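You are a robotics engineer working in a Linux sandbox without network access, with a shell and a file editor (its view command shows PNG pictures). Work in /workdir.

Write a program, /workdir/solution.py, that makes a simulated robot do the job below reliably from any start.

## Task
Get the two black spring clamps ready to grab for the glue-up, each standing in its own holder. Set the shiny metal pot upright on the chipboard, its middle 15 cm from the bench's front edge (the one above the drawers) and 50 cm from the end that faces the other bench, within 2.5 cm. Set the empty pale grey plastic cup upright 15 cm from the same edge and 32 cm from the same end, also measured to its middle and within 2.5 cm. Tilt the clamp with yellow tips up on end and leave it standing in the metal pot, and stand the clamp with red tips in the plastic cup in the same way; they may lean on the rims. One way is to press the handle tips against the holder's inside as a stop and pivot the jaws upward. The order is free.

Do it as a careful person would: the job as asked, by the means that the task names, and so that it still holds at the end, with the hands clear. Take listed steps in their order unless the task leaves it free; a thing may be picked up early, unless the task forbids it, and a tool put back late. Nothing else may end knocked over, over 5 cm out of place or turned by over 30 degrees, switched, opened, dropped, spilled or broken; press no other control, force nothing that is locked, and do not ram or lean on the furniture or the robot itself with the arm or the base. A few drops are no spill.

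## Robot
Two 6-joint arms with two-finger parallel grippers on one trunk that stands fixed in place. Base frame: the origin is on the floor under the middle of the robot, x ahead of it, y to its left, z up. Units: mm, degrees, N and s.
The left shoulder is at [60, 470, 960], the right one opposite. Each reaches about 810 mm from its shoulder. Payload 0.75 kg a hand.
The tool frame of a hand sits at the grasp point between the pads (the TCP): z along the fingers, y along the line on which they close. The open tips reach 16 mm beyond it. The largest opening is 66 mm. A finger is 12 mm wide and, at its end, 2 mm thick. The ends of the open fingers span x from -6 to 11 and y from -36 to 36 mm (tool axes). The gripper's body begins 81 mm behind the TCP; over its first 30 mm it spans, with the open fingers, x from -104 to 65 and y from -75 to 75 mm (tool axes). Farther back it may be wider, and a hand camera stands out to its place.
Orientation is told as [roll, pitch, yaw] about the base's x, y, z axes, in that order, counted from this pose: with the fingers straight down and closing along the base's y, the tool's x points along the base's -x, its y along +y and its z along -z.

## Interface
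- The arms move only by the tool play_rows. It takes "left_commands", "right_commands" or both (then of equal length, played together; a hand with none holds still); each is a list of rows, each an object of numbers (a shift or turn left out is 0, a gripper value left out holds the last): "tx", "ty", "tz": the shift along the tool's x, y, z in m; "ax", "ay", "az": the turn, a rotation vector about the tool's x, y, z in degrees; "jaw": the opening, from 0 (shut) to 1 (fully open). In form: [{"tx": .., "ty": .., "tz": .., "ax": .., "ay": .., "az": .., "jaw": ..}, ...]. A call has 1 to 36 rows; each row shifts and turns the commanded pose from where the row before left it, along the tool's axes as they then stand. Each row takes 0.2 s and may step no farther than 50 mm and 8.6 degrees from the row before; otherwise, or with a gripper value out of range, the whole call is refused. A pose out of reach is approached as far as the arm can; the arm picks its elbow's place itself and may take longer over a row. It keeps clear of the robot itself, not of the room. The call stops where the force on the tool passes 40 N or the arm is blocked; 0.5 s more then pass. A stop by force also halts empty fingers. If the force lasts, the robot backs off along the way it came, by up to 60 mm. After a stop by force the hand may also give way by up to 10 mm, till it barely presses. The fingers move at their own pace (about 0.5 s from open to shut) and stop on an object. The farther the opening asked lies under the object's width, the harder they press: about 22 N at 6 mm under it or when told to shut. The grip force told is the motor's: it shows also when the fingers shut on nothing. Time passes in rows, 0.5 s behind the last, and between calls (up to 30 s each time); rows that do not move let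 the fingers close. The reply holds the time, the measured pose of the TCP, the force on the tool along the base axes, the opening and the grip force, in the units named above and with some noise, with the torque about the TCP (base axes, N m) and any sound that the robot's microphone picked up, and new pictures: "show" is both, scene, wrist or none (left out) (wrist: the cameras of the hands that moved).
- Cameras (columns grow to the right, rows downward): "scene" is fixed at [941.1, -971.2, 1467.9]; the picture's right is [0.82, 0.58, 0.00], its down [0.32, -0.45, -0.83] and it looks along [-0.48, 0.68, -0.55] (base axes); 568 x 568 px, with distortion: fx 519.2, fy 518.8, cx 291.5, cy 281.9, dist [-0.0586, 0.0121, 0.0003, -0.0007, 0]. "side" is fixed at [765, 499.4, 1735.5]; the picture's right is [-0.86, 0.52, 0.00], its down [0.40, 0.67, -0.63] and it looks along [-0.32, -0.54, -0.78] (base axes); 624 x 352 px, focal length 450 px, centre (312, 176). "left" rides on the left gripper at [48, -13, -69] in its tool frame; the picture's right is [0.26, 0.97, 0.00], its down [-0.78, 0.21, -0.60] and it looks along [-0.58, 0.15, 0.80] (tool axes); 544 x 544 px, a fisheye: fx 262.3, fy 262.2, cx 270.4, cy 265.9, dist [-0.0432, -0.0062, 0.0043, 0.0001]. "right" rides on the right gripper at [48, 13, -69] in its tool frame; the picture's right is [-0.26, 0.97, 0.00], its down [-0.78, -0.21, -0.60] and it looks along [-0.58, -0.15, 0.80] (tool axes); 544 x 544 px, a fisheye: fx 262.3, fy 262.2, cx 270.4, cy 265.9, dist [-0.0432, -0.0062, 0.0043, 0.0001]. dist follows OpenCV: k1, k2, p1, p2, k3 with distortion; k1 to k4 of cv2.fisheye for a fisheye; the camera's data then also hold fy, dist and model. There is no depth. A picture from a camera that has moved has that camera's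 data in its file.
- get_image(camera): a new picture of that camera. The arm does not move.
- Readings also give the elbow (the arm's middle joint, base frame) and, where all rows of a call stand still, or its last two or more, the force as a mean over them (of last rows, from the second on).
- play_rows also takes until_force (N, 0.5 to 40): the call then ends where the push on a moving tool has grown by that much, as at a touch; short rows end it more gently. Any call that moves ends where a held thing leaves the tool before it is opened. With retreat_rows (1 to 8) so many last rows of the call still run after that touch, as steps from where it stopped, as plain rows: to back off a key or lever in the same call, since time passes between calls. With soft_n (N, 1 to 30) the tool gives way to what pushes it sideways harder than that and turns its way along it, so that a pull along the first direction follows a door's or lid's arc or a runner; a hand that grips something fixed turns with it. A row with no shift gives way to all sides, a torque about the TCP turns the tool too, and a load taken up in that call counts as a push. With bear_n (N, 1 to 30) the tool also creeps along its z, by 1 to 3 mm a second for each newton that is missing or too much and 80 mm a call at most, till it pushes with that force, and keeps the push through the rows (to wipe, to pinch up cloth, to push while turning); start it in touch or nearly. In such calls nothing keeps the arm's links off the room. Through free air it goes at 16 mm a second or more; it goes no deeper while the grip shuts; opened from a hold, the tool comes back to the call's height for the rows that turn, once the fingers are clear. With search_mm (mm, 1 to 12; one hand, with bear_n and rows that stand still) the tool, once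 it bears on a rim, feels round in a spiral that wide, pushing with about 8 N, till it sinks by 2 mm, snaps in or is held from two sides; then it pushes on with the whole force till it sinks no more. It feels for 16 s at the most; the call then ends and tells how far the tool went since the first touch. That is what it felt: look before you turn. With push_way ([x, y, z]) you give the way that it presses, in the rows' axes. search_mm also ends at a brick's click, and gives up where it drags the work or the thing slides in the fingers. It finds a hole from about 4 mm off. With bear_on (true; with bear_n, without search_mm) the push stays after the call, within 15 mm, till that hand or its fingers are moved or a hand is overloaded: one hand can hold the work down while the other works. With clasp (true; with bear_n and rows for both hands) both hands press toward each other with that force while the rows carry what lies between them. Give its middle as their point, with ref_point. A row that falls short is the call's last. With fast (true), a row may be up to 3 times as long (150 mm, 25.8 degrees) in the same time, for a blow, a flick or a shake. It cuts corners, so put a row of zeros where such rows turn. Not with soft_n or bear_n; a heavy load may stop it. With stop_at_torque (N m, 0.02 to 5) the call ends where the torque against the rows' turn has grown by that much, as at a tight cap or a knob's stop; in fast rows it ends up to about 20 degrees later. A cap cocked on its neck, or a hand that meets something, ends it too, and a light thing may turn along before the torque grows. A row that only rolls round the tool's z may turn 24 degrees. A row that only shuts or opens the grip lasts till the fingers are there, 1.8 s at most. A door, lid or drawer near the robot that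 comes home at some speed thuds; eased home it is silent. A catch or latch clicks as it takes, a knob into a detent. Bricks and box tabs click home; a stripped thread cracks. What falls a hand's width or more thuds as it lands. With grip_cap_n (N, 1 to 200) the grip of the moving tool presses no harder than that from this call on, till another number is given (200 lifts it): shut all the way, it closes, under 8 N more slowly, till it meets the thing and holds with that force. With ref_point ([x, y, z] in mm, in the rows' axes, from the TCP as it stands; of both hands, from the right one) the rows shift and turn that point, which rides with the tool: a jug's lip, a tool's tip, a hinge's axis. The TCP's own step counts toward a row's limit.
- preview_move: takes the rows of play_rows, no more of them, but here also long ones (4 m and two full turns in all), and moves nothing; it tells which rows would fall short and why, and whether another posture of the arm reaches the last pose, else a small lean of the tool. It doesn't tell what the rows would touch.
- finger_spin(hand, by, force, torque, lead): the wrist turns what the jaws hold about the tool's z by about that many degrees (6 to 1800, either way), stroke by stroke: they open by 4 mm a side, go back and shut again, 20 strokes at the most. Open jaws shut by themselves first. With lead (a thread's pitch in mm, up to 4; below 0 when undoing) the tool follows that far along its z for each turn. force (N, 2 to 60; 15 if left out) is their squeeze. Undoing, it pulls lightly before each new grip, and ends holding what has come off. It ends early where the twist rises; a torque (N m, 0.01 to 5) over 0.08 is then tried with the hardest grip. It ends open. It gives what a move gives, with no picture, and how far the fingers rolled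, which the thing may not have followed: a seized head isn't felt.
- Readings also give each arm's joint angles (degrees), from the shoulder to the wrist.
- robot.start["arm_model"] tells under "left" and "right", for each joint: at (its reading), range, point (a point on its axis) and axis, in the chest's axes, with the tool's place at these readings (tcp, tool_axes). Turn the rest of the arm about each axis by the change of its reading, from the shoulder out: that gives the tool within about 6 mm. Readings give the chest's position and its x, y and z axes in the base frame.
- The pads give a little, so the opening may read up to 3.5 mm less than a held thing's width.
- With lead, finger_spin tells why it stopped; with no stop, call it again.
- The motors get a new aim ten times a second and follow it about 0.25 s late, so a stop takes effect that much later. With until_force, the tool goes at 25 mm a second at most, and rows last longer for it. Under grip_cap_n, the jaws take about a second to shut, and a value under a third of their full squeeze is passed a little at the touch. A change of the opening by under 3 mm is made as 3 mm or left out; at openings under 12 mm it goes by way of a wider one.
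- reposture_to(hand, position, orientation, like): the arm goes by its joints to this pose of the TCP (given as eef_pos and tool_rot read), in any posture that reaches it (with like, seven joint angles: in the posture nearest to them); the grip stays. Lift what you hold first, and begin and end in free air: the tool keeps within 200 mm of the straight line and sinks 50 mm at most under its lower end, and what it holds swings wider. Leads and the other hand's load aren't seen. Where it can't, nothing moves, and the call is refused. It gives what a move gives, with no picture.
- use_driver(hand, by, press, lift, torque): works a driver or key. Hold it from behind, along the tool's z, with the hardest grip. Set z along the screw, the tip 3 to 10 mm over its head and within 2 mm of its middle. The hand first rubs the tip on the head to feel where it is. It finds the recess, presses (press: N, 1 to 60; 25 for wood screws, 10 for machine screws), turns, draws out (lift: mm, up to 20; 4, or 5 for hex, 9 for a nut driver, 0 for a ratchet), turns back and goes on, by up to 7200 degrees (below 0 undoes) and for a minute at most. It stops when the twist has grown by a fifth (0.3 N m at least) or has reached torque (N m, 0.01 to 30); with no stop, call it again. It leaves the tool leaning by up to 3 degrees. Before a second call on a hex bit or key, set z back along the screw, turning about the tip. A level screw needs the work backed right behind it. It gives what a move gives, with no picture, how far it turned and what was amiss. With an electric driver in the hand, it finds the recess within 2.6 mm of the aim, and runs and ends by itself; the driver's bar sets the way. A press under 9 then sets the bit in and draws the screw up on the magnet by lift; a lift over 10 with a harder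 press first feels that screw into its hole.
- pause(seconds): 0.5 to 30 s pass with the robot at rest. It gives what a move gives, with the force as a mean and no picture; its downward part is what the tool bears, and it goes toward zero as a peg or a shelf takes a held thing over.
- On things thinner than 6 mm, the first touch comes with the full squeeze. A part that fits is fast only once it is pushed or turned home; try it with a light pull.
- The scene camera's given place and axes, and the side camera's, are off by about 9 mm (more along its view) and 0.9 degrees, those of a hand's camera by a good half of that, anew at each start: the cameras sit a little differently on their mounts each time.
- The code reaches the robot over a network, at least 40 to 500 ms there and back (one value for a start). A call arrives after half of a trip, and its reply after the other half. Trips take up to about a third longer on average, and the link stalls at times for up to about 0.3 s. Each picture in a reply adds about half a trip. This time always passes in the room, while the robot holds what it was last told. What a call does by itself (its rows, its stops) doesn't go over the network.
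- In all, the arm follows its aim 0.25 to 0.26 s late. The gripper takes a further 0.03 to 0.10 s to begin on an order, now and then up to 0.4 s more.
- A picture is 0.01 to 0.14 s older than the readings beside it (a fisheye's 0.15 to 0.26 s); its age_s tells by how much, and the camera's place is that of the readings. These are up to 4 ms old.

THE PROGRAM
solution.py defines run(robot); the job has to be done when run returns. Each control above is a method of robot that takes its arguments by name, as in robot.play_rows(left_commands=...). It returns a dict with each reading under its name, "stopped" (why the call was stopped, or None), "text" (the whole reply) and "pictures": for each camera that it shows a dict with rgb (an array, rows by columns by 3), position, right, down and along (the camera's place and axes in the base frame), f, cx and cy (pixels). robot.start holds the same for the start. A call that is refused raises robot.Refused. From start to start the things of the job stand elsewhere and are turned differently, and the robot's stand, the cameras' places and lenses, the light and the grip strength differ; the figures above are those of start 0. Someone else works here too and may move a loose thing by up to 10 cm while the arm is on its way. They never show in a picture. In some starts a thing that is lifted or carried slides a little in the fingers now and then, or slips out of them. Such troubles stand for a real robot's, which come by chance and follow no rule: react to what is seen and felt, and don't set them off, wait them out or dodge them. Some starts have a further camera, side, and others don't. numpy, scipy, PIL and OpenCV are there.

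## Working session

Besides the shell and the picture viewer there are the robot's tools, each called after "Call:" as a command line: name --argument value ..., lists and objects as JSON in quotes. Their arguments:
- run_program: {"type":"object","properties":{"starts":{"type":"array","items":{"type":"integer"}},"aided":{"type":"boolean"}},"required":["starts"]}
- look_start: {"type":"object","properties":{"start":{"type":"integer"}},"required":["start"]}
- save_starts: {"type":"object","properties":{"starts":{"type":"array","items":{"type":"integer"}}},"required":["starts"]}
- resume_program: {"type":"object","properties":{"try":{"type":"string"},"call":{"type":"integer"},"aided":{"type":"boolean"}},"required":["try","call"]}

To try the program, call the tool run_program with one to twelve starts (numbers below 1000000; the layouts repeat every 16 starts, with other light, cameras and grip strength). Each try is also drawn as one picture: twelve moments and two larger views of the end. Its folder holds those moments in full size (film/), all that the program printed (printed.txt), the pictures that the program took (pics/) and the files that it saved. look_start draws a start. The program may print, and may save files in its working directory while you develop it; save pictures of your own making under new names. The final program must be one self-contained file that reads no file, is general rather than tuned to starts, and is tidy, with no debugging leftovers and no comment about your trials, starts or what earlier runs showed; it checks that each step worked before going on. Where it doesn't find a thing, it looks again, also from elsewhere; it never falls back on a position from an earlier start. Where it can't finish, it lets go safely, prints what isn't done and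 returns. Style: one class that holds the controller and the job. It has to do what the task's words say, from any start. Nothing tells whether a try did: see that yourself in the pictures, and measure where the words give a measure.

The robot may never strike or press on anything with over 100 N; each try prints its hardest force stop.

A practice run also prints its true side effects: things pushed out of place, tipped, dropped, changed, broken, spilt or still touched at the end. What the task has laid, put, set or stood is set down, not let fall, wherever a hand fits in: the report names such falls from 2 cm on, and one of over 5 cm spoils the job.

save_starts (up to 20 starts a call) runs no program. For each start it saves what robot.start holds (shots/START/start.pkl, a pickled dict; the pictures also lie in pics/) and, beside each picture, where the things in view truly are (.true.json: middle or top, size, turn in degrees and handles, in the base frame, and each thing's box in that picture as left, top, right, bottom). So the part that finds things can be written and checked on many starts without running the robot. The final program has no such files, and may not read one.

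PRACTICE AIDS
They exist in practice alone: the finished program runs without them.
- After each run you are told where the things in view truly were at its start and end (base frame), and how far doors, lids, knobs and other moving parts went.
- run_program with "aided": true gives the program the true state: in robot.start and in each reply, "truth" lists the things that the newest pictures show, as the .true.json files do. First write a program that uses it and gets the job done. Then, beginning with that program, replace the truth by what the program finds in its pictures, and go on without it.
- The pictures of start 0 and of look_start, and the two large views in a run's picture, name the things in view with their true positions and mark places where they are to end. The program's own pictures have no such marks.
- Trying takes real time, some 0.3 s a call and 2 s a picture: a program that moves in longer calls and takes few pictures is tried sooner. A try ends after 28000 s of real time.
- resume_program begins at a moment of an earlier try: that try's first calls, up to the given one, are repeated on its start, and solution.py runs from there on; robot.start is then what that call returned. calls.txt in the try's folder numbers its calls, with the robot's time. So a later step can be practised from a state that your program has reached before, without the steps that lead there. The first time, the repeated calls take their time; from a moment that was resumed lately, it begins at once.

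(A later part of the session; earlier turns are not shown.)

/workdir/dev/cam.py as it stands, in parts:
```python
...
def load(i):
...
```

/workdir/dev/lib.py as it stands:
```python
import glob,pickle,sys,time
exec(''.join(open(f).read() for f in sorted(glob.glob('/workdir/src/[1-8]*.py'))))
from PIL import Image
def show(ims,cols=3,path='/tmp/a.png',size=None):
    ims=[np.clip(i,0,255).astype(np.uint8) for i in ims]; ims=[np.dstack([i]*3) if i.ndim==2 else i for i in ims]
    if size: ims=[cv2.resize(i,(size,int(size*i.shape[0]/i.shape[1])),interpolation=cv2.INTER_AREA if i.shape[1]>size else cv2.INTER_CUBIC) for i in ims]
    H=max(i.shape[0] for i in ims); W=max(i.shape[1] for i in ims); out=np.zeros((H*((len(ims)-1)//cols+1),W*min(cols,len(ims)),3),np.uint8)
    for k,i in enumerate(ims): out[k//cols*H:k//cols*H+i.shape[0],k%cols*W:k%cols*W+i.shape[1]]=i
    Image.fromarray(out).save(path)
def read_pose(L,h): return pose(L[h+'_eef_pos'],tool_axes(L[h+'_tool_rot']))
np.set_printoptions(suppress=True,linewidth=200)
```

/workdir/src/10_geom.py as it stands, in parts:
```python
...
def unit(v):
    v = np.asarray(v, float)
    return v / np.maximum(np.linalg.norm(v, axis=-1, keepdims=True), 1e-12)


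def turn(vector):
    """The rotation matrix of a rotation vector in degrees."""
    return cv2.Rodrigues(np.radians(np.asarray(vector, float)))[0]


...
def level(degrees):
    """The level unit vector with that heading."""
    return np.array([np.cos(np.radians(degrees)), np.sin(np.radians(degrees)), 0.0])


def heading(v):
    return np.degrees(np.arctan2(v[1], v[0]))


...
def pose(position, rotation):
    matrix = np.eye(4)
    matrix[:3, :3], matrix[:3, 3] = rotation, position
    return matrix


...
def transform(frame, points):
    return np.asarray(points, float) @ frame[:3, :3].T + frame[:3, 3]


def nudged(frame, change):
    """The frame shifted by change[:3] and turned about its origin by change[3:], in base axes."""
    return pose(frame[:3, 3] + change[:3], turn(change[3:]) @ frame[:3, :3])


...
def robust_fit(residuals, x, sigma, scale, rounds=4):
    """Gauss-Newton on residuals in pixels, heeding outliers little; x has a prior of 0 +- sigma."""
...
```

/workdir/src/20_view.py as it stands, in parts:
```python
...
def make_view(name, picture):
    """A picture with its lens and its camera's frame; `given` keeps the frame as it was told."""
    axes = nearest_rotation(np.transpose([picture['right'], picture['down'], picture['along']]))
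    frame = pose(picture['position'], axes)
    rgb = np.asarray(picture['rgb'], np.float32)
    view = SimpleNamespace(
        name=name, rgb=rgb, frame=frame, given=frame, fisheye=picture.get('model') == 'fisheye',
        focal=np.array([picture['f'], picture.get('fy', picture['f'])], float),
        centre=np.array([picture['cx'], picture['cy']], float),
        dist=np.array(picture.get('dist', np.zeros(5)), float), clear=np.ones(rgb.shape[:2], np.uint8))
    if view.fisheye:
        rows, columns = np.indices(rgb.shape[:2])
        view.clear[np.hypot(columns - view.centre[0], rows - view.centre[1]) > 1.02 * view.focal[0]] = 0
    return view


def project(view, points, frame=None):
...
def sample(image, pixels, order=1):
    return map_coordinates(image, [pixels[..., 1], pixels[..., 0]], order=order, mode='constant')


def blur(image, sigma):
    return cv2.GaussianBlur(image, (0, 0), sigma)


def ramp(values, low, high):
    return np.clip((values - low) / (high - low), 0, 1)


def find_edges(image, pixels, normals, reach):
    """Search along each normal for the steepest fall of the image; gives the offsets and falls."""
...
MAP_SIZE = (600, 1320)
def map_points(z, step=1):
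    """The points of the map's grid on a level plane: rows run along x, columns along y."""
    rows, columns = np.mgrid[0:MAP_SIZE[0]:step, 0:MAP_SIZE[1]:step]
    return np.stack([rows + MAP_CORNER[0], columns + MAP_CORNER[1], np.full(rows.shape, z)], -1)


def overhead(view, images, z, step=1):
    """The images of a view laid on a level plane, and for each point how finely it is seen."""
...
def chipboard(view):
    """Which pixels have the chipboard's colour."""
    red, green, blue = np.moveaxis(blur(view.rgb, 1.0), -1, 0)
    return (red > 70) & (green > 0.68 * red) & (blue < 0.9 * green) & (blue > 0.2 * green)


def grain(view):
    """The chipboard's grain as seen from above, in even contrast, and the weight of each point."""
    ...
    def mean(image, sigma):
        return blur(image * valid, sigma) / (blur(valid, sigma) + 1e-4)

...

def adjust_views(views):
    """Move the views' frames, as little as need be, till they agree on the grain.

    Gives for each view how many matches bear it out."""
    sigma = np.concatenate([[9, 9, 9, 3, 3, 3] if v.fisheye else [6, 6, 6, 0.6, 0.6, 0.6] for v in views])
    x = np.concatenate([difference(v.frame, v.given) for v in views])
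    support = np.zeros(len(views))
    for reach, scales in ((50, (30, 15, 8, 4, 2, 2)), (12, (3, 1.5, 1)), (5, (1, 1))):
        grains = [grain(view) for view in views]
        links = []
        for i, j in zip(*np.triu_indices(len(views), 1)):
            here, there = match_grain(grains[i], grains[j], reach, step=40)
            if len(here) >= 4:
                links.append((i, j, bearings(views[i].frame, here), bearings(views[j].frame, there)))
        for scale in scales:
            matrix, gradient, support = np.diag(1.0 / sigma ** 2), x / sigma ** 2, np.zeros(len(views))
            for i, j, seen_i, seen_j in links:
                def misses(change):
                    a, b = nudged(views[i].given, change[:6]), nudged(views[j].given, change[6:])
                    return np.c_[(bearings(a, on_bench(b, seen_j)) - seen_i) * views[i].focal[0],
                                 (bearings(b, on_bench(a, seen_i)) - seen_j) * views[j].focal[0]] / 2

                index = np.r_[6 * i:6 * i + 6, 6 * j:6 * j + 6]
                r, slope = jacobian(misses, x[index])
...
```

View /tmp/a.png

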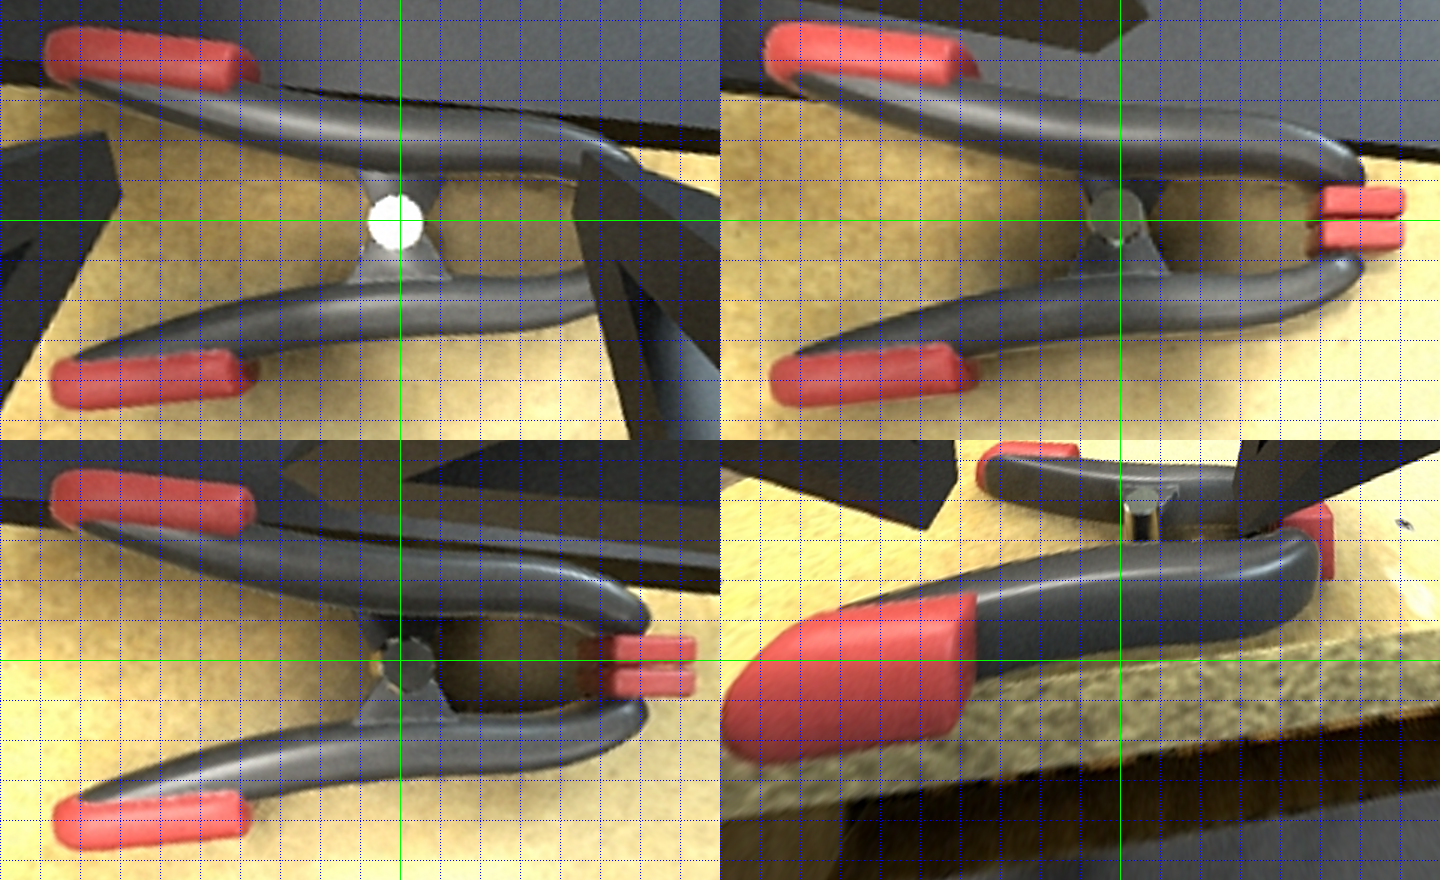

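```bash
cd /workdir; python3 - <<'E'
s=open('src/20_view.py').read()
s=s.replace('''def adjust_views(views):
    """Move the views' frames, as little as need be, till they agree on the grain.

    Gives for each view how many matches bear it out."""
    sigma = np.concatenate([[9, 9, 9, 3, 3, 3] if v.fisheye else [6, 6, 6, 0.6, 0.6, 0.6] for v in views])
''','''def adjust_views(views, covariance):
    """Move the views' frames, within the covariance of their errors, till they agree on the grain.

    Gives for each view how many matches bear it out."""
    prior = np.linalg.inv(covariance)
''')
s=s.replace("np.diag(1.0 / sigma ** 2), x / sigma ** 2, np.zeros(len(views))","prior.copy(), prior @ x, np.zeros(len(views))")
s=s.replace('''    if view.fisheye:
        rows, columns''','''    red, green, blue = np.moveaxis(blur(rgb, 0.7), -1, 0)
    view.looks = {'black': -red / 2, 'red': red - green, 'yellow': green - blue, 'grey': blue - green}
    if view.fisheye:
        rows, columns''')
open('src/20_view.py','w').write(s)
E
cat > src/30_things.py <<'E'
# ------------------------------------------------------------------------------------ things
# A shape is a list of convex pieces, each a look and its corners in the thing's own frame.
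# A holder's frame lies in the middle of its foot. A clamp's lies in its pivot, with x toward the
# jaws and z along the pivot's bolt.

HOLDER_RADIUS, HOLDER_HEIGHT, HOLDER_WALL, HOLDER_FLOOR = 44.8, 60.0, 2.6, 4.0
CLAMP_HALF_THICKNESS, JAW_END, HANDLE_END = 12.5, 69.0, -86.0
# Cross-sections along a lever and along its coloured sleeve: x, y, half width, half thickness.
LEVER = [(-80, 36.5, 2.5, 6), (-60, 32.5, 5, 9), (-40, 27.7, 6, 10), (-20, 23.5, 6, 10), (0, 21, 6, 10),
         (20, 20, 6, 10), (35, 19.2, 6, 10), (46, 16.5, 5.5, 9.5), (55, 12.7, 4.5, 9), (59.5, 10.5, 2, 6)]
SLEEVE = [(-86, 41, 2.5, 4), (-83, 41, 5, 8), (-76, 40.7, 5.5, 11), (-39, 38, 5.5, 11.5)]
PADS = (49, 69, 7.5, 11)
WEB = (11, 14, 5)


def ring(radius, z, count=36):
    return np.array([radius * level(a) + z * UP for a in np.arange(count) * 360 / count])


def clamp_shape(tips):
    circle = ring(1, 0, 12)
    rounded = np.sign(circle) * np.abs(circle) ** 0.7

    def sections(rows, side):
        return np.array([[x, side * y + width * c, thickness * s]
                         for x, y, width, thickness in rows for c, s, _ in rounded])

    pieces = [(tips, np.array([[x, y * PADS[2], z * PADS[3]] for x in PADS[:2] for y in (-1, 1) for z in (-1, 1)])),
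              (None, np.vstack([ring(7, -13, 12), ring(7, 13, 12)]))]
    for side in (-1, 1):
        pieces += [('black', sections(LEVER[i:i + 2], side)) for i in range(len(LEVER) - 1)]
        pieces.append((tips, sections(SLEEVE, side)))
        pieces.append((None, np.array([[x * a, side * y, z * WEB[2]] for x, y in ((5, 0), WEB[:2])
                                       for a in (-1, 1) for z in (-1, 1)])))
    return pieces


# The pot's outside mirrors the chipboard, so only its mouth stands out.
SHAPES = {'pot': [('grey', ring(HOLDER_RADIUS, HOLDER_HEIGHT))],
          'cup': [('grey', np.vstack([ring(HOLDER_RADIUS, HOLDER_HEIGHT), ring(HOLDER_RADIUS, 2)]))],
          'yellow': clamp_shape('yellow'), 'red': clamp_shape('red')}


def silhouette(view, shape, frame):
    """The thing's mask in a view, and the corners on the outline of each of its pieces."""
    mask, hulls = np.zeros_like(view.clear), []
    for _, corners in shape:
        pixels = np.clip(project(view, transform(frame, corners)), -2000, 2000)
        hull = cv2.convexHull(pixels.astype(np.float32), returnPoints=False)[:, 0]
        cv2.fillConvexPoly(mask, np.int32(pixels[hull] * 16), 1, shift=4)
        hulls.append((corners[hull], pixels[hull]))
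    return mask, hulls


def outline(view, shape, frame, hidden):
    """Points on the thing's visible outline (own frame), their outward normals and their looks."""
    mask, hulls = silhouette(view, shape, frame)
    points, normals, looks = [np.zeros((0, 3))], [np.zeros((0, 2))], []
    for (look, _), (corners, pixels) in zip(shape, hulls):
        if look is None:
            continue
        sides = np.roll(pixels, -1, 0) - pixels
        ends = np.r_[0, np.cumsum(np.linalg.norm(sides, axis=1))]
        place = np.interp(np.arange(1, ends[-1], 4), ends, np.arange(len(ends)))
        index = place.astype(int)
        points.append(corners[index] + (place - index)[:, None] * (np.roll(corners, -1, 0) - corners)[index])
        normals.append(unit(sides[index])[:, ::-1] * [1, -1])
        looks += [look] * len(index)
    points, normals, looks = np.vstack(points), np.vstack(normals), np.array(looks)
    placed = transform(frame, points)
    pixels = project(view, placed)
    seen = (sample(mask, pixels + 2.5 * normals, 0) == 0) & ~hidden(view, placed)
    for offset in (-3, 3):
        seen &= sample(view.clear, pixels + offset * normals, 0) > 0
    return points[seen], normals[seen], looks[seen]


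def nothing_hides(view, points):
    return np.zeros(len(points), bool)


def behind_wall(holder):
    """A test for points that an upright holder's wall hides."""
    def hidden(view, points):
        rim = holder[:3, 3] + HOLDER_HEIGHT * UP
        rays = view.frame[:3, 3] - points
        crossing = points + rays * (rim[2] - points[:, 2:]) / rays[:, 2:]
        return (points[:, 2] < rim[2]) & (np.linalg.norm(crossing - rim, axis=1) > HOLDER_RADIUS - 5)
    return hidden


def fit_shape(views, name, guess, sigma, reaches=(10, 6, 4, 2.5), hidden=nothing_hides):
    """Fit a thing's frame to its outline in the views; sigma tells how far it may be off the guess.

    Gives the frame and the share of the outline that the pictures bear out."""
    x = np.zeros(6)
    for reach in reaches:
        frame, marks = nudged(guess, x), []
        for view in views:
            points, normals, looks = outline(view, SHAPES[name], frame, hidden)
            pixels = project(view, transform(frame, points))
            offsets, falls = np.zeros((2, len(points)))
            for look in set(looks):
                these = looks == look
                offsets[these], falls[these] = find_edges(view.looks[look], pixels[these], normals[these], reach)
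            marks.append((view, points, pixels + offsets[:, None] * normals, normals, falls > 7))

        def misses(change):
            moved = nudged(guess, change)
            return np.concatenate([((project(view, transform(moved, points)) - edges) * normals).sum(1) * found
                                   for view, points, edges, normals, found in marks])

        x = robust_fit(misses, x, sigma, 0.7 * reach, rounds=3)
    agrees = np.concatenate([mark[-1] for mark in marks]) & (np.abs(misses(x)) < 1.5)
    return nudged(guess, x), agrees.sum() / max(len(agrees), 50)


def colour_inside(views, points):
    """The median colour at these points, as a share of the chipboard's brightest channel."""
    colours = [np.zeros((0, 3))]
    for view in views:
        pixels = project(view, points)
        pixels = np.int32(pixels[sample(view.clear, pixels, 0) > 0].round())
        colours.append(view.rgb[pixels[:, 1], pixels[:, 0]] / board_colour(view).max())
    colours = np.vstack(colours)
    return np.median(colours, 0) if len(colours) else np.ones(3)


def board_colour(view):
    board = view.rgb[chipboard(view) & (view.clear > 0)]
    return np.median(board, 0) if len(board) > 100 else np.array([200.0, 170, 95])


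def kind_of(views, name, frame):
    """Which of the two clamps or holders lies at this frame, by its colour."""
    if name in ('pot', 'cup'):
        colours = [colour_inside([view], transform(frame, ring(HOLDER_RADIUS - 8, HOLDER_HEIGHT))) for view in views]
        return 'cup' if np.median([c[2] for c in colours if c.min() < 1] or [1]) > 0.55 else 'pot'
    sleeves = [[x, y, 0] for x in range(-76, -42, 4) for y in (-40.5, 40.5)] + [[x, 0, 0] for x in range(55, 66, 2)]
    red, green, _ = colour_inside(views, transform(frame, sleeves))
    return 'red' if green < 0.62 * red else 'yellow'


def fused(views, image_of, z, bench=None):
    """The views' images (0 to 1) on a level plane, as -1 to 1; 0 where none shows it well."""
    total, weights = 0, 1e-4
    for view in views:
        laid, detail = overhead(view, [image_of(view)], z, 2)
        rays = map_points(z, 2) - view.frame[:3, 3]
        weight = np.minimum(detail, 1) * unit(rays)[..., 2] ** 4
        if bench is not None:
            weight *= bench_margin(bench, view.frame[:3, 3] + rays * (BENCH_Z - view.frame[2, 3]) / rays[..., 2:]) > 3
        total, weights = total + weight * (2 * laid - 1), weights + weight
    return np.float32(total / weights)


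def peaks(score, count, floor):
    """The places (on the map's coarse grid) of the best scores, some way apart."""
    score, found = score.copy(), []
    while len(found) < count and score.max() > floor:
        i, j = np.unravel_index(score.argmax(), score.shape)
        found.append((i, j))
        score[max(i - 20, 0):i + 21, max(j - 20, 0):j + 21] = -np.inf
    return found


def holder_guesses(views):
    """Frames where a grey disc of a holder's size stands out at the height of its rim."""
    def greyness(view):
        _, green, blue = board_colour(view)
        smooth = blur(view.rgb, 1) + 5
        return ramp((smooth[..., 2] / smooth[..., 1] - blue / green) / (1 - blue / green), 0.3, 0.6)

    radius = 2 * np.hypot(*np.mgrid[-28:29, -28:29])
    inside, outside = np.abs(radius - HOLDER_RADIUS + 10) < 8, np.abs(radius - HOLDER_RADIUS - 6) < 4
    pattern = np.float32(inside / inside.sum() - outside / outside.sum()) / 2
    score = cv2.filter2D(fused(views, greyness, BENCH_Z + HOLDER_HEIGHT), -1, pattern)
    return [pose(map_points(BENCH_Z, 2)[peak], np.eye(3)) for peak in peaks(score, 5, 0.2)]


def clamp_guesses(views, bench):
    """Frames where a dark V of a clamp's shape lies on the bench."""
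    def darkness(view):
        return ramp(view.rgb[..., 0] / board_colour(view)[0], 0.62, 0.42)

    dark = fused(views, darkness, BENCH_Z + CLAMP_HALF_THICKNESS, bench)
    yaws, scores = np.arange(0, 360, 6), []
    for yaw in yaws:
        body, whole = np.zeros((2, 111, 111), np.uint8)
        for look, corners in SHAPES['red']:
            polygon = cv2.convexHull(np.int32((corners @ turn(yaw * UP).T)[:, 1::-1] / 2 + 55.5))
            cv2.fillConvexPoly(whole, polygon, 1)
            if look == 'black':
                cv2.fillConvexPoly(body, polygon, 1)
        around = cv2.dilate(whole, np.ones((11, 11), np.uint8)) - cv2.dilate(whole, np.ones((3, 3), np.uint8))
        scores.append(cv2.filter2D(dark, -1, np.float32(body / body.sum() - around / around.sum()) / 2))
    scores = np.array(scores)
    return [pose(map_points(BENCH_Z + CLAMP_HALF_THICKNESS, 2)[peak], turn(yaws[scores[:, peak[0], peak[1]].argmax()] * UP))
            for peak in peaks(scores.max(0), 4, 0.25)]


# -------------------------------------------------------------------------- the bench's edges
# The bench's frame lies in the corner of its front edge and the end that faces the other bench,
# with x away from the robot; the top lies at x > 0 and y < 0.

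def bench_margin(bench, points):
    """How far points lie inside the bench's front edge and end."""
    local = transform(np.linalg.inv(bench), points)
    return np.minimum(local[..., 0], -local[..., 1])


def fit_line(along, across):
    """The line across = offset + slope * along that most points lie on, and how many do."""
    best = np.zeros(len(along), bool)
    for slope in np.arange(-0.2, 0.2, 0.004):
        offsets = across - slope * along
        near = np.abs(offsets[:, None] - offsets) < 2
        if len(near) and near.sum(1).max() > best.sum():
            best = near[near.sum(1).argmax()]
    if best.sum() < 15:
        return None
    return np.polyfit(along[best], across[best], 1)[::-1]


def find_bench(views):
    """The bench's frame, from where the chipboard's colour ends. None if an edge isn't seen.

    A camera beyond an edge sees the bench's side too, so only those over the top count for it."""
    marks = {0: [], 1: []}
    grid = map_points(BENCH_Z)
    for view in views:
        board, detail = overhead(view, [chipboard(view)], BENCH_Z)
        for axis, outward in ((0, -1), (1, 1)):
            step = np.float32(np.r_[np.full(12, -outward), np.full(12, outward)] / -12)
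            kernel = step[:, None] if axis == 0 else step[None, :]
            fall = cv2.filter2D(board, -1, kernel)
            usable = (cv2.blur(np.float32(detail > 0.15), kernel.shape[::-1]) > 0.99) & \
                (outward * (grid[..., axis] - view.frame[axis, 3]) > -5)
            crest = (fall > 0.85) & (fall >= cv2.dilate(fall, np.ones(kernel.shape, np.uint8))) & usable
            crest[(slice(None),) * (1 - axis) + (np.arange(MAP_SIZE[1 - axis]) % 6 > 0,)] = False
            marks[axis].append(grid[crest][:, :2] - 0.5 * np.eye(2)[axis])
    front, end = np.vstack(marks[0]), np.vstack(marks[1])
    front_line = fit_line(front[:, 1], front[:, 0])
    if front_line is None:
        return None
    axes = turn(-np.degrees(np.arctan(front_line[1])) * UP)
    depth, sideways = ((np.c_[end, np.zeros(len(end))] - [front_line[0], 0, 0]) @ axes).T[:2]
    sideways = sideways[(depth > 0) & (depth < 450)]
    near = np.abs(sideways[:, None] - sideways) < 2
    if not len(near) or near.sum(1).max() < 15:
        return None
    return pose([front_line[0], 0, BENCH_Z] + axes[:, 1] * sideways[near[near.sum(1).argmax()]].mean(), axes)


E
cat > /tmp/h.py <<'E'
import sys; sys.path.insert(0,'dev')
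from lib import *
V,M=pickle.load(open('/tmp/V3.pkl','rb'))
for v in V:
    red, green, blue = np.moveaxis(blur(v.rgb, 0.7), -1, 0); v.looks = {'black': -red / 2, 'red': red - green, 'yellow': green - blue, 'grey': blue - green}
S=[v for v in V if v.i in(0,13,17,18,24)]; t=time.time()
B=find_bench(S); print(B[:3,3],heading(B[:3,0]),time.time()-t)
W=[v for v in S if v.fisheye]
for g in holder_guesses(S):
    for n in('pot','cup'):
        f,q=fit_shape(W,n,g,[20,20,.1,.01,.01,.01]); print(n,g[:3,3],f[:3,3].round(1),round(q,2),kind_of(W,n,f))
for g in clamp_guesses(S,B):
    n=kind_of(W,'red',g); f,q=fit_shape(W,n,g,[20,20,1,.5,.5,10]); print(n,g[:3,3],heading(g[:3,0]),f[:3,3].round(1),heading(f[:3,0]).round(1),round(q,2))
    if n=='red' and q>.5: F=f
print(time.time()-t)
def draw(v,n,f):
    im=cv2.resize(v.rgb,None,fx=2,fy=2,interpolation=cv2.INTER_CUBIC); p,nn,l=outline(v,SHAPES[n],f,nothing_hides); uv=project(v,transform(f,p))*2+.5
    for u in uv: cv2.circle(im,tuple(np.round(u).astype(int).tolist()),1,(0,255,255),-1)
    c=np.clip(uv.mean(0).astype(int),260,820); return im[c[1]-260:c[1]+260,c[0]-260:c[0]+260]
C=[v for v in V if v.name=='left' and 1<=v.i<=12]
F,q=fit_shape(C,'red',F,[20,20,5,3,3,10]); print(F.round(3),q)
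show([draw(C[i],'red',F) for i in (0,2,3,5,6,8)])
pickle.dump((C,F),open('/tmp/C.pkl','wb'))
E
python3 /tmp/h.py
```

```text
[181.39402841 402.2851796  860.        ] 0.2027942737458042 0.38982248306274414
pot [ 380. -324.  860.] [ 381.3 -324.4  859.9] 0.98 pot
cup [ 380. -324.  860.] [ 381.4 -324.4  859.9] 0.77 pot
pot [416.  98. 860.] [416.7  99.2 860.2] 0.75 cup
cup [416.  98. 860.] [418.6  99.2 859.9] 0.95 cup
pot [566. 316. 860.] [568.  315.1 860. ] 0.35 cup
cup [566. 316. 860.] [567.  315.9 860. ] 0.28 cup
pot [ 566. -548.  860.] [ 566. -548.  860.] 0.0 pot
cup [ 566. -548.  860.] [ 566.7 -554.   860. ] 0.14 cup
pot [ 562. -634.  860.] [ 562. -634.  860.] 0.0 cup
cup [ 562. -634.  860.] [ 562. -634.  860.] 0.0 cup
yellow [ 258.  -356.   872.5] 29.999999999999996 [ 258.8 -355.1  874.1] 29.0 0.6
red [212.  190.  872.5] -96.0 [212.1 188.1 872.8] -94.5 0.57
yellow [ 216.  -384.   872.5] -138.00000000000003 [ 219.  -384.3  871.8] -131.9 0.17
yellow [ 300.  -380.   872.5] 42.0 [ 297.9 -381.6  873.8] 44.1 0.15
3.3169376850128174
[[ -0.081   0.994   0.076 212.332]
 [ -0.997  -0.082   0.006 188.2  ]
 [  0.012  -0.075   0.997 874.345]
 [  0.      0.      0.      1.   ]] 0.42276422764227645
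```

View /tmp/a.png

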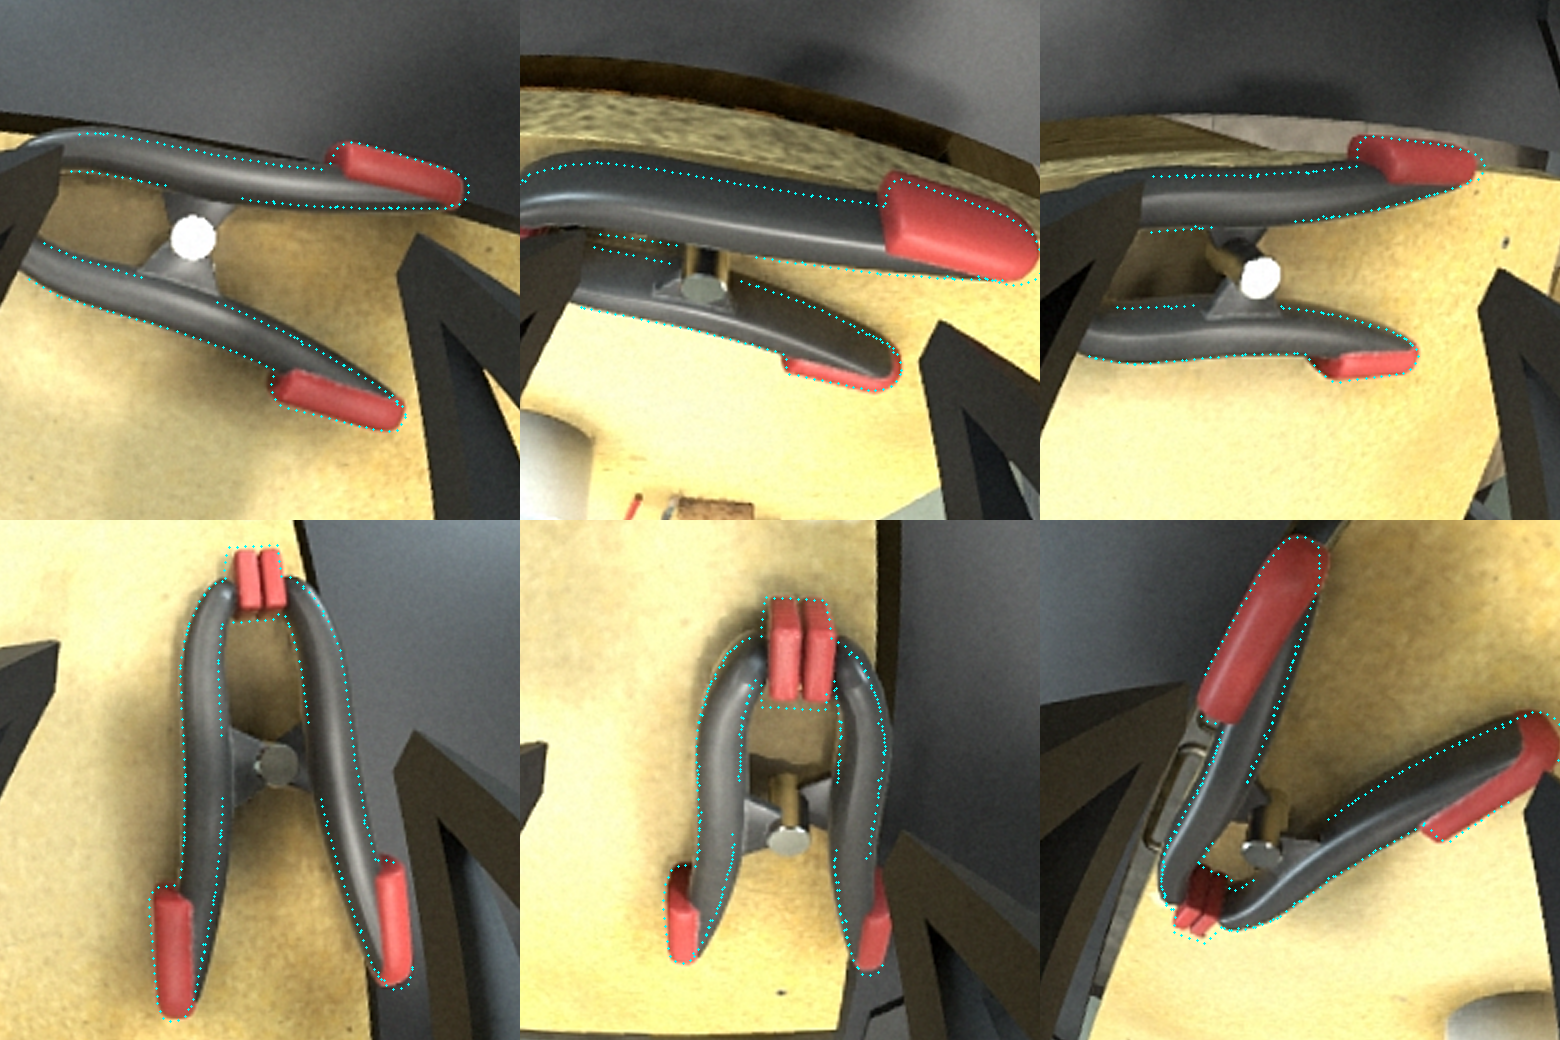

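```bash
cd /workdir; cat > dev/shapefit.py <<'E'
import sys; sys.path.insert(0,'dev')
import lib; from lib import *
C,F=pickle.load(open('/tmp/C.pkl','rb'))
V,M=pickle.load(open('/tmp/V3.pkl','rb'))
for v in V:
    red, green, blue = np.moveaxis(blur(v.rgb, 0.7), -1, 0); v.looks = {'black': -red / 2, 'red': red - green, 'yellow': green - blue, 'grey': blue - green}
Y=[v for v in V if v.name=='right']
sets=[('red',C,pose([212.2,188.1,873],turn([0,0,-94.6]))),('yellow',Y,pose([258.8,-355.1,873],turn([0,0,29])))]
g0=np.r_[np.ravel(LEVER),np.ravel(SLEEVE),PADS,0,0,0]; nl=len(LEVER)*4; ns=len(SLEEVE)*4
def shape(g,tips):
    lib.LEVER=g[:nl].reshape(-1,4); lib.SLEEVE=g[nl:nl+ns].reshape(-1,4); lib.PADS=g[nl+ns:nl+ns+4]
    P=clamp_shape(tips); out=[]
    for l,c in P:
        c=c.copy()
        if abs(c[:,1].mean())>5: s=np.sign(c[:,1].mean()); c[:,2]+=s*(g[-3] if l=='black' else g[-2])
        out.append((l,c))
    return out
sg=np.full(len(g0),1.5); sg[4:nl-4:4]=.01; sg[-3:-1]=.01
x=np.zeros(len(g0)+12); sig=np.r_[sg,[5,5,3,3,3,3]*2]
for reach in (6,5,4,3,3,2.5,2.5):
    marks=[]
    for k,(n,vs,f0) in enumerate(sets):
        sh=shape(g0+x[:len(g0)],n); f=nudged(f0,x[len(g0)+6*k:][:6]); allc=np.vstack([c for l,c in sh]); off=np.cumsum([0]+[len(c) for l,c in sh])
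        for v in vs:
            pts,nor,looks=outline(v,sh,f,nothing_hides)
            # attach each outline point to its two nearest hull corners
            mask,hulls=silhouette(v,sh,f); A=[];B=[]
            for (l,c),o in zip(sh,off):
                h=cv2.convexHull(project(v,transform(f,c)).astype(np.float32),returnPoints=False)[:,0]; A+=list(h+o); B+=list(np.roll(h,-1)+o)
            A=np.array(A);B=np.array(B); d=allc[B]-allc[A]; t=np.clip(((pts[:,None]-allc[A])*d).sum(-1)/((d*d).sum(-1)+1e-9),0,1)
            e=np.linalg.norm(allc[A]+t[...,None]*d-pts[:,None],axis=-1).argmin(1); t=t[np.arange(len(e)),e]
            px=project(v,transform(f,pts)); offs,falls=np.zeros((2,len(pts)))
            for l in set(looks): m=looks==l; offs[m],falls[m]=find_edges(v.looks[l],px[m],nor[m],reach)
            marks.append((k,v,A[e],B[e],t[:,None],px+offs[:,None]*nor,nor,falls>7))
    def misses(x):
        allc=np.vstack([c for l,c in shape(g0+x[:len(g0)],'red')]); fs=[nudged(s[2],x[len(g0)+6*k:][:6]) for k,s in enumerate(sets)]
        return np.concatenate([((project(v,transform(fs[k],allc[a]*(1-t)+allc[b]*t))-e)*n).sum(1)*ok for k,v,a,b,t,e,n,ok in marks])
    x=robust_fit(misses,x,sig,.7*reach,rounds=2); ok=np.concatenate([m[-1] for m in marks]); r=misses(x)
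    print(reach,ok.mean().round(2),(ok&(abs(r)<1.5)).mean().round(2),np.median(abs(r[ok])).round(2))
g=g0+x[:len(g0)]; print(g[:nl].reshape(-1,4).round(1).tolist(),g[nl:nl+ns].reshape(-1,4).round(1).tolist(),g[nl+ns:].round(1),x[len(g0):].round(1))
F=nudged(sets[0][2],x[len(g0):][:6]); sh=shape(g,'red')
def draw(v,f):
    im=cv2.resize(v.rgb,None,fx=2,fy=2,interpolation=cv2.INTER_CUBIC); p,nn,l=outline(v,sh,f,nothing_hides); uv=project(v,transform(f,p))*2+.5
    for u in uv: cv2.circle(im,tuple(np.round(u).astype(int).tolist()),1,(0,255,255),-1)
    c=np.clip(uv.mean(0).astype(int),260,820); return im[c[1]-260:c[1]+260,c[0]-260:c[0]+260]
show([draw(C[i],F) for i in (2,5,6)])
E
time python3 dev/shapefit.py
```

```text
Traceback (most recent call last):
  File "/workdir/dev/shapefit.py", line 23, in <module>
    sh=shape(g0+x[:len(g0)],n); f=nudged(f0,x[len(g0)+6*k:][:6]); allc=np.vstack([c for l,c in sh]); off=np.cumsum([0]+[len(c) for l,c in sh])
  File "/workdir/dev/shapefit.py", line 15, in shape
    if abs(c[:,1].mean())>5: s=np.sign(c[:,1].mean()); c[:,2]+=s*(g[-3] if l=='black' else g[-2])
                                                       ^^^^^^^^^^^^^^^^^^^^^^^^^^^^^^^^^^^^^^^^^^
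numpy._core._exceptions._UFuncOutputCastingError: Cannot cast ufunc 'add' output from dtype('float64') to dtype('int64') with casting rule 'same_kind'

real	0m0.597s
user	0m0.596s
sys	0m0.203s
```

View /tmp/a.png

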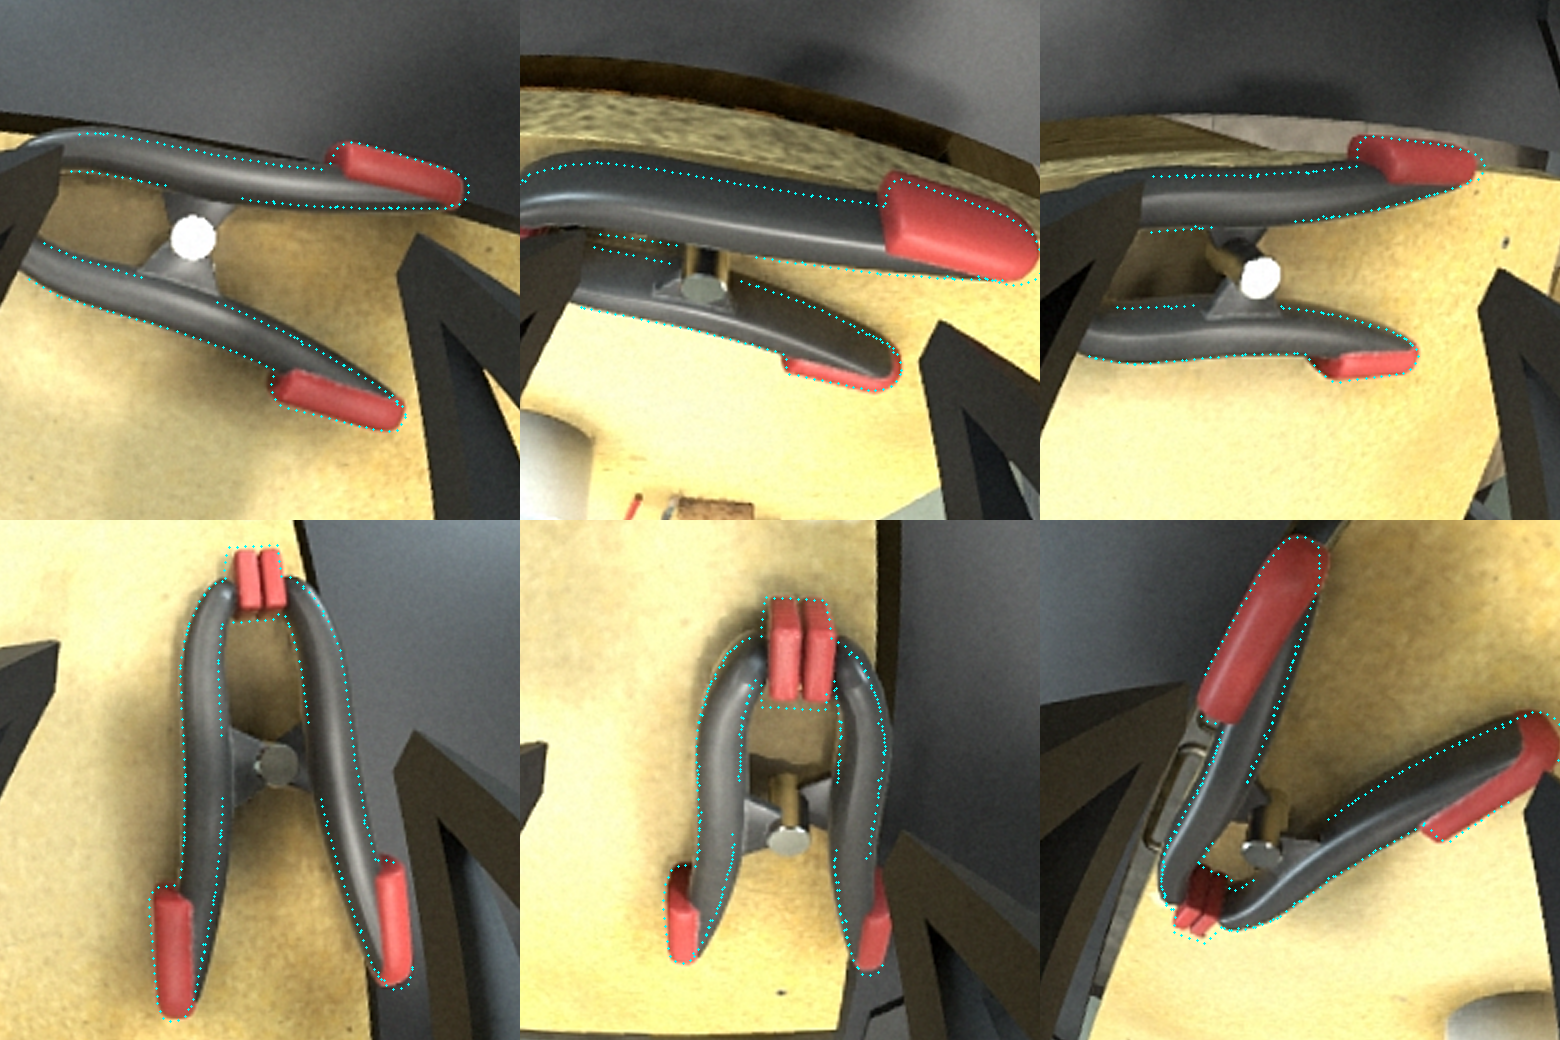

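```bash
cd /workdir; sed -i 's/c=c.copy()/c=c.astype(float)/' dev/shapefit.py; time python3 dev/shapefit.py
```

```text
6 0.88 0.77 0.43
5 0.89 0.82 0.37
4 0.88 0.83 0.36
3 0.87 0.84 0.35
3 0.87 0.84 0.35
2.5 0.86 0.84 0.34
2.5 0.86 0.84 0.34
[[-82.9, 37.0, 3.4, 9.3], [-60.0, 30.2, 5.1, 10.8], [-40.0, 26.8, 7.9, 11.4], [-20.0, 22.7, 7.9, 11.7], [0.0, 20.4, 7.5, 11.7], [20.0, 20.0, 7.3, 11.3], [35.0, 19.2, 6.5, 11.3], [46.0, 16.2, 6.1, 12.0], [55.0, 11.8, 5.9, 9.5], [59.7, 10.8, 1.9, 5.0]] [[-86.2, 39.6, 4.0, 3.9], [-83.4, 39.8, 6.2, 8.4], [-76.3, 39.4, 7.1, 12.7], [-38.6, 37.4, 5.1, 11.4]] [48.3 67.2  6.8 10.4  0.   0.   0. ] [-0.9 -1.2 -0.  -0.5  1.8 -0.5  0.3 -0.2  0.1  1.9  0.4  0.3]
real	0m5.205s
user	0m6.584s
sys	0m0.234s
```

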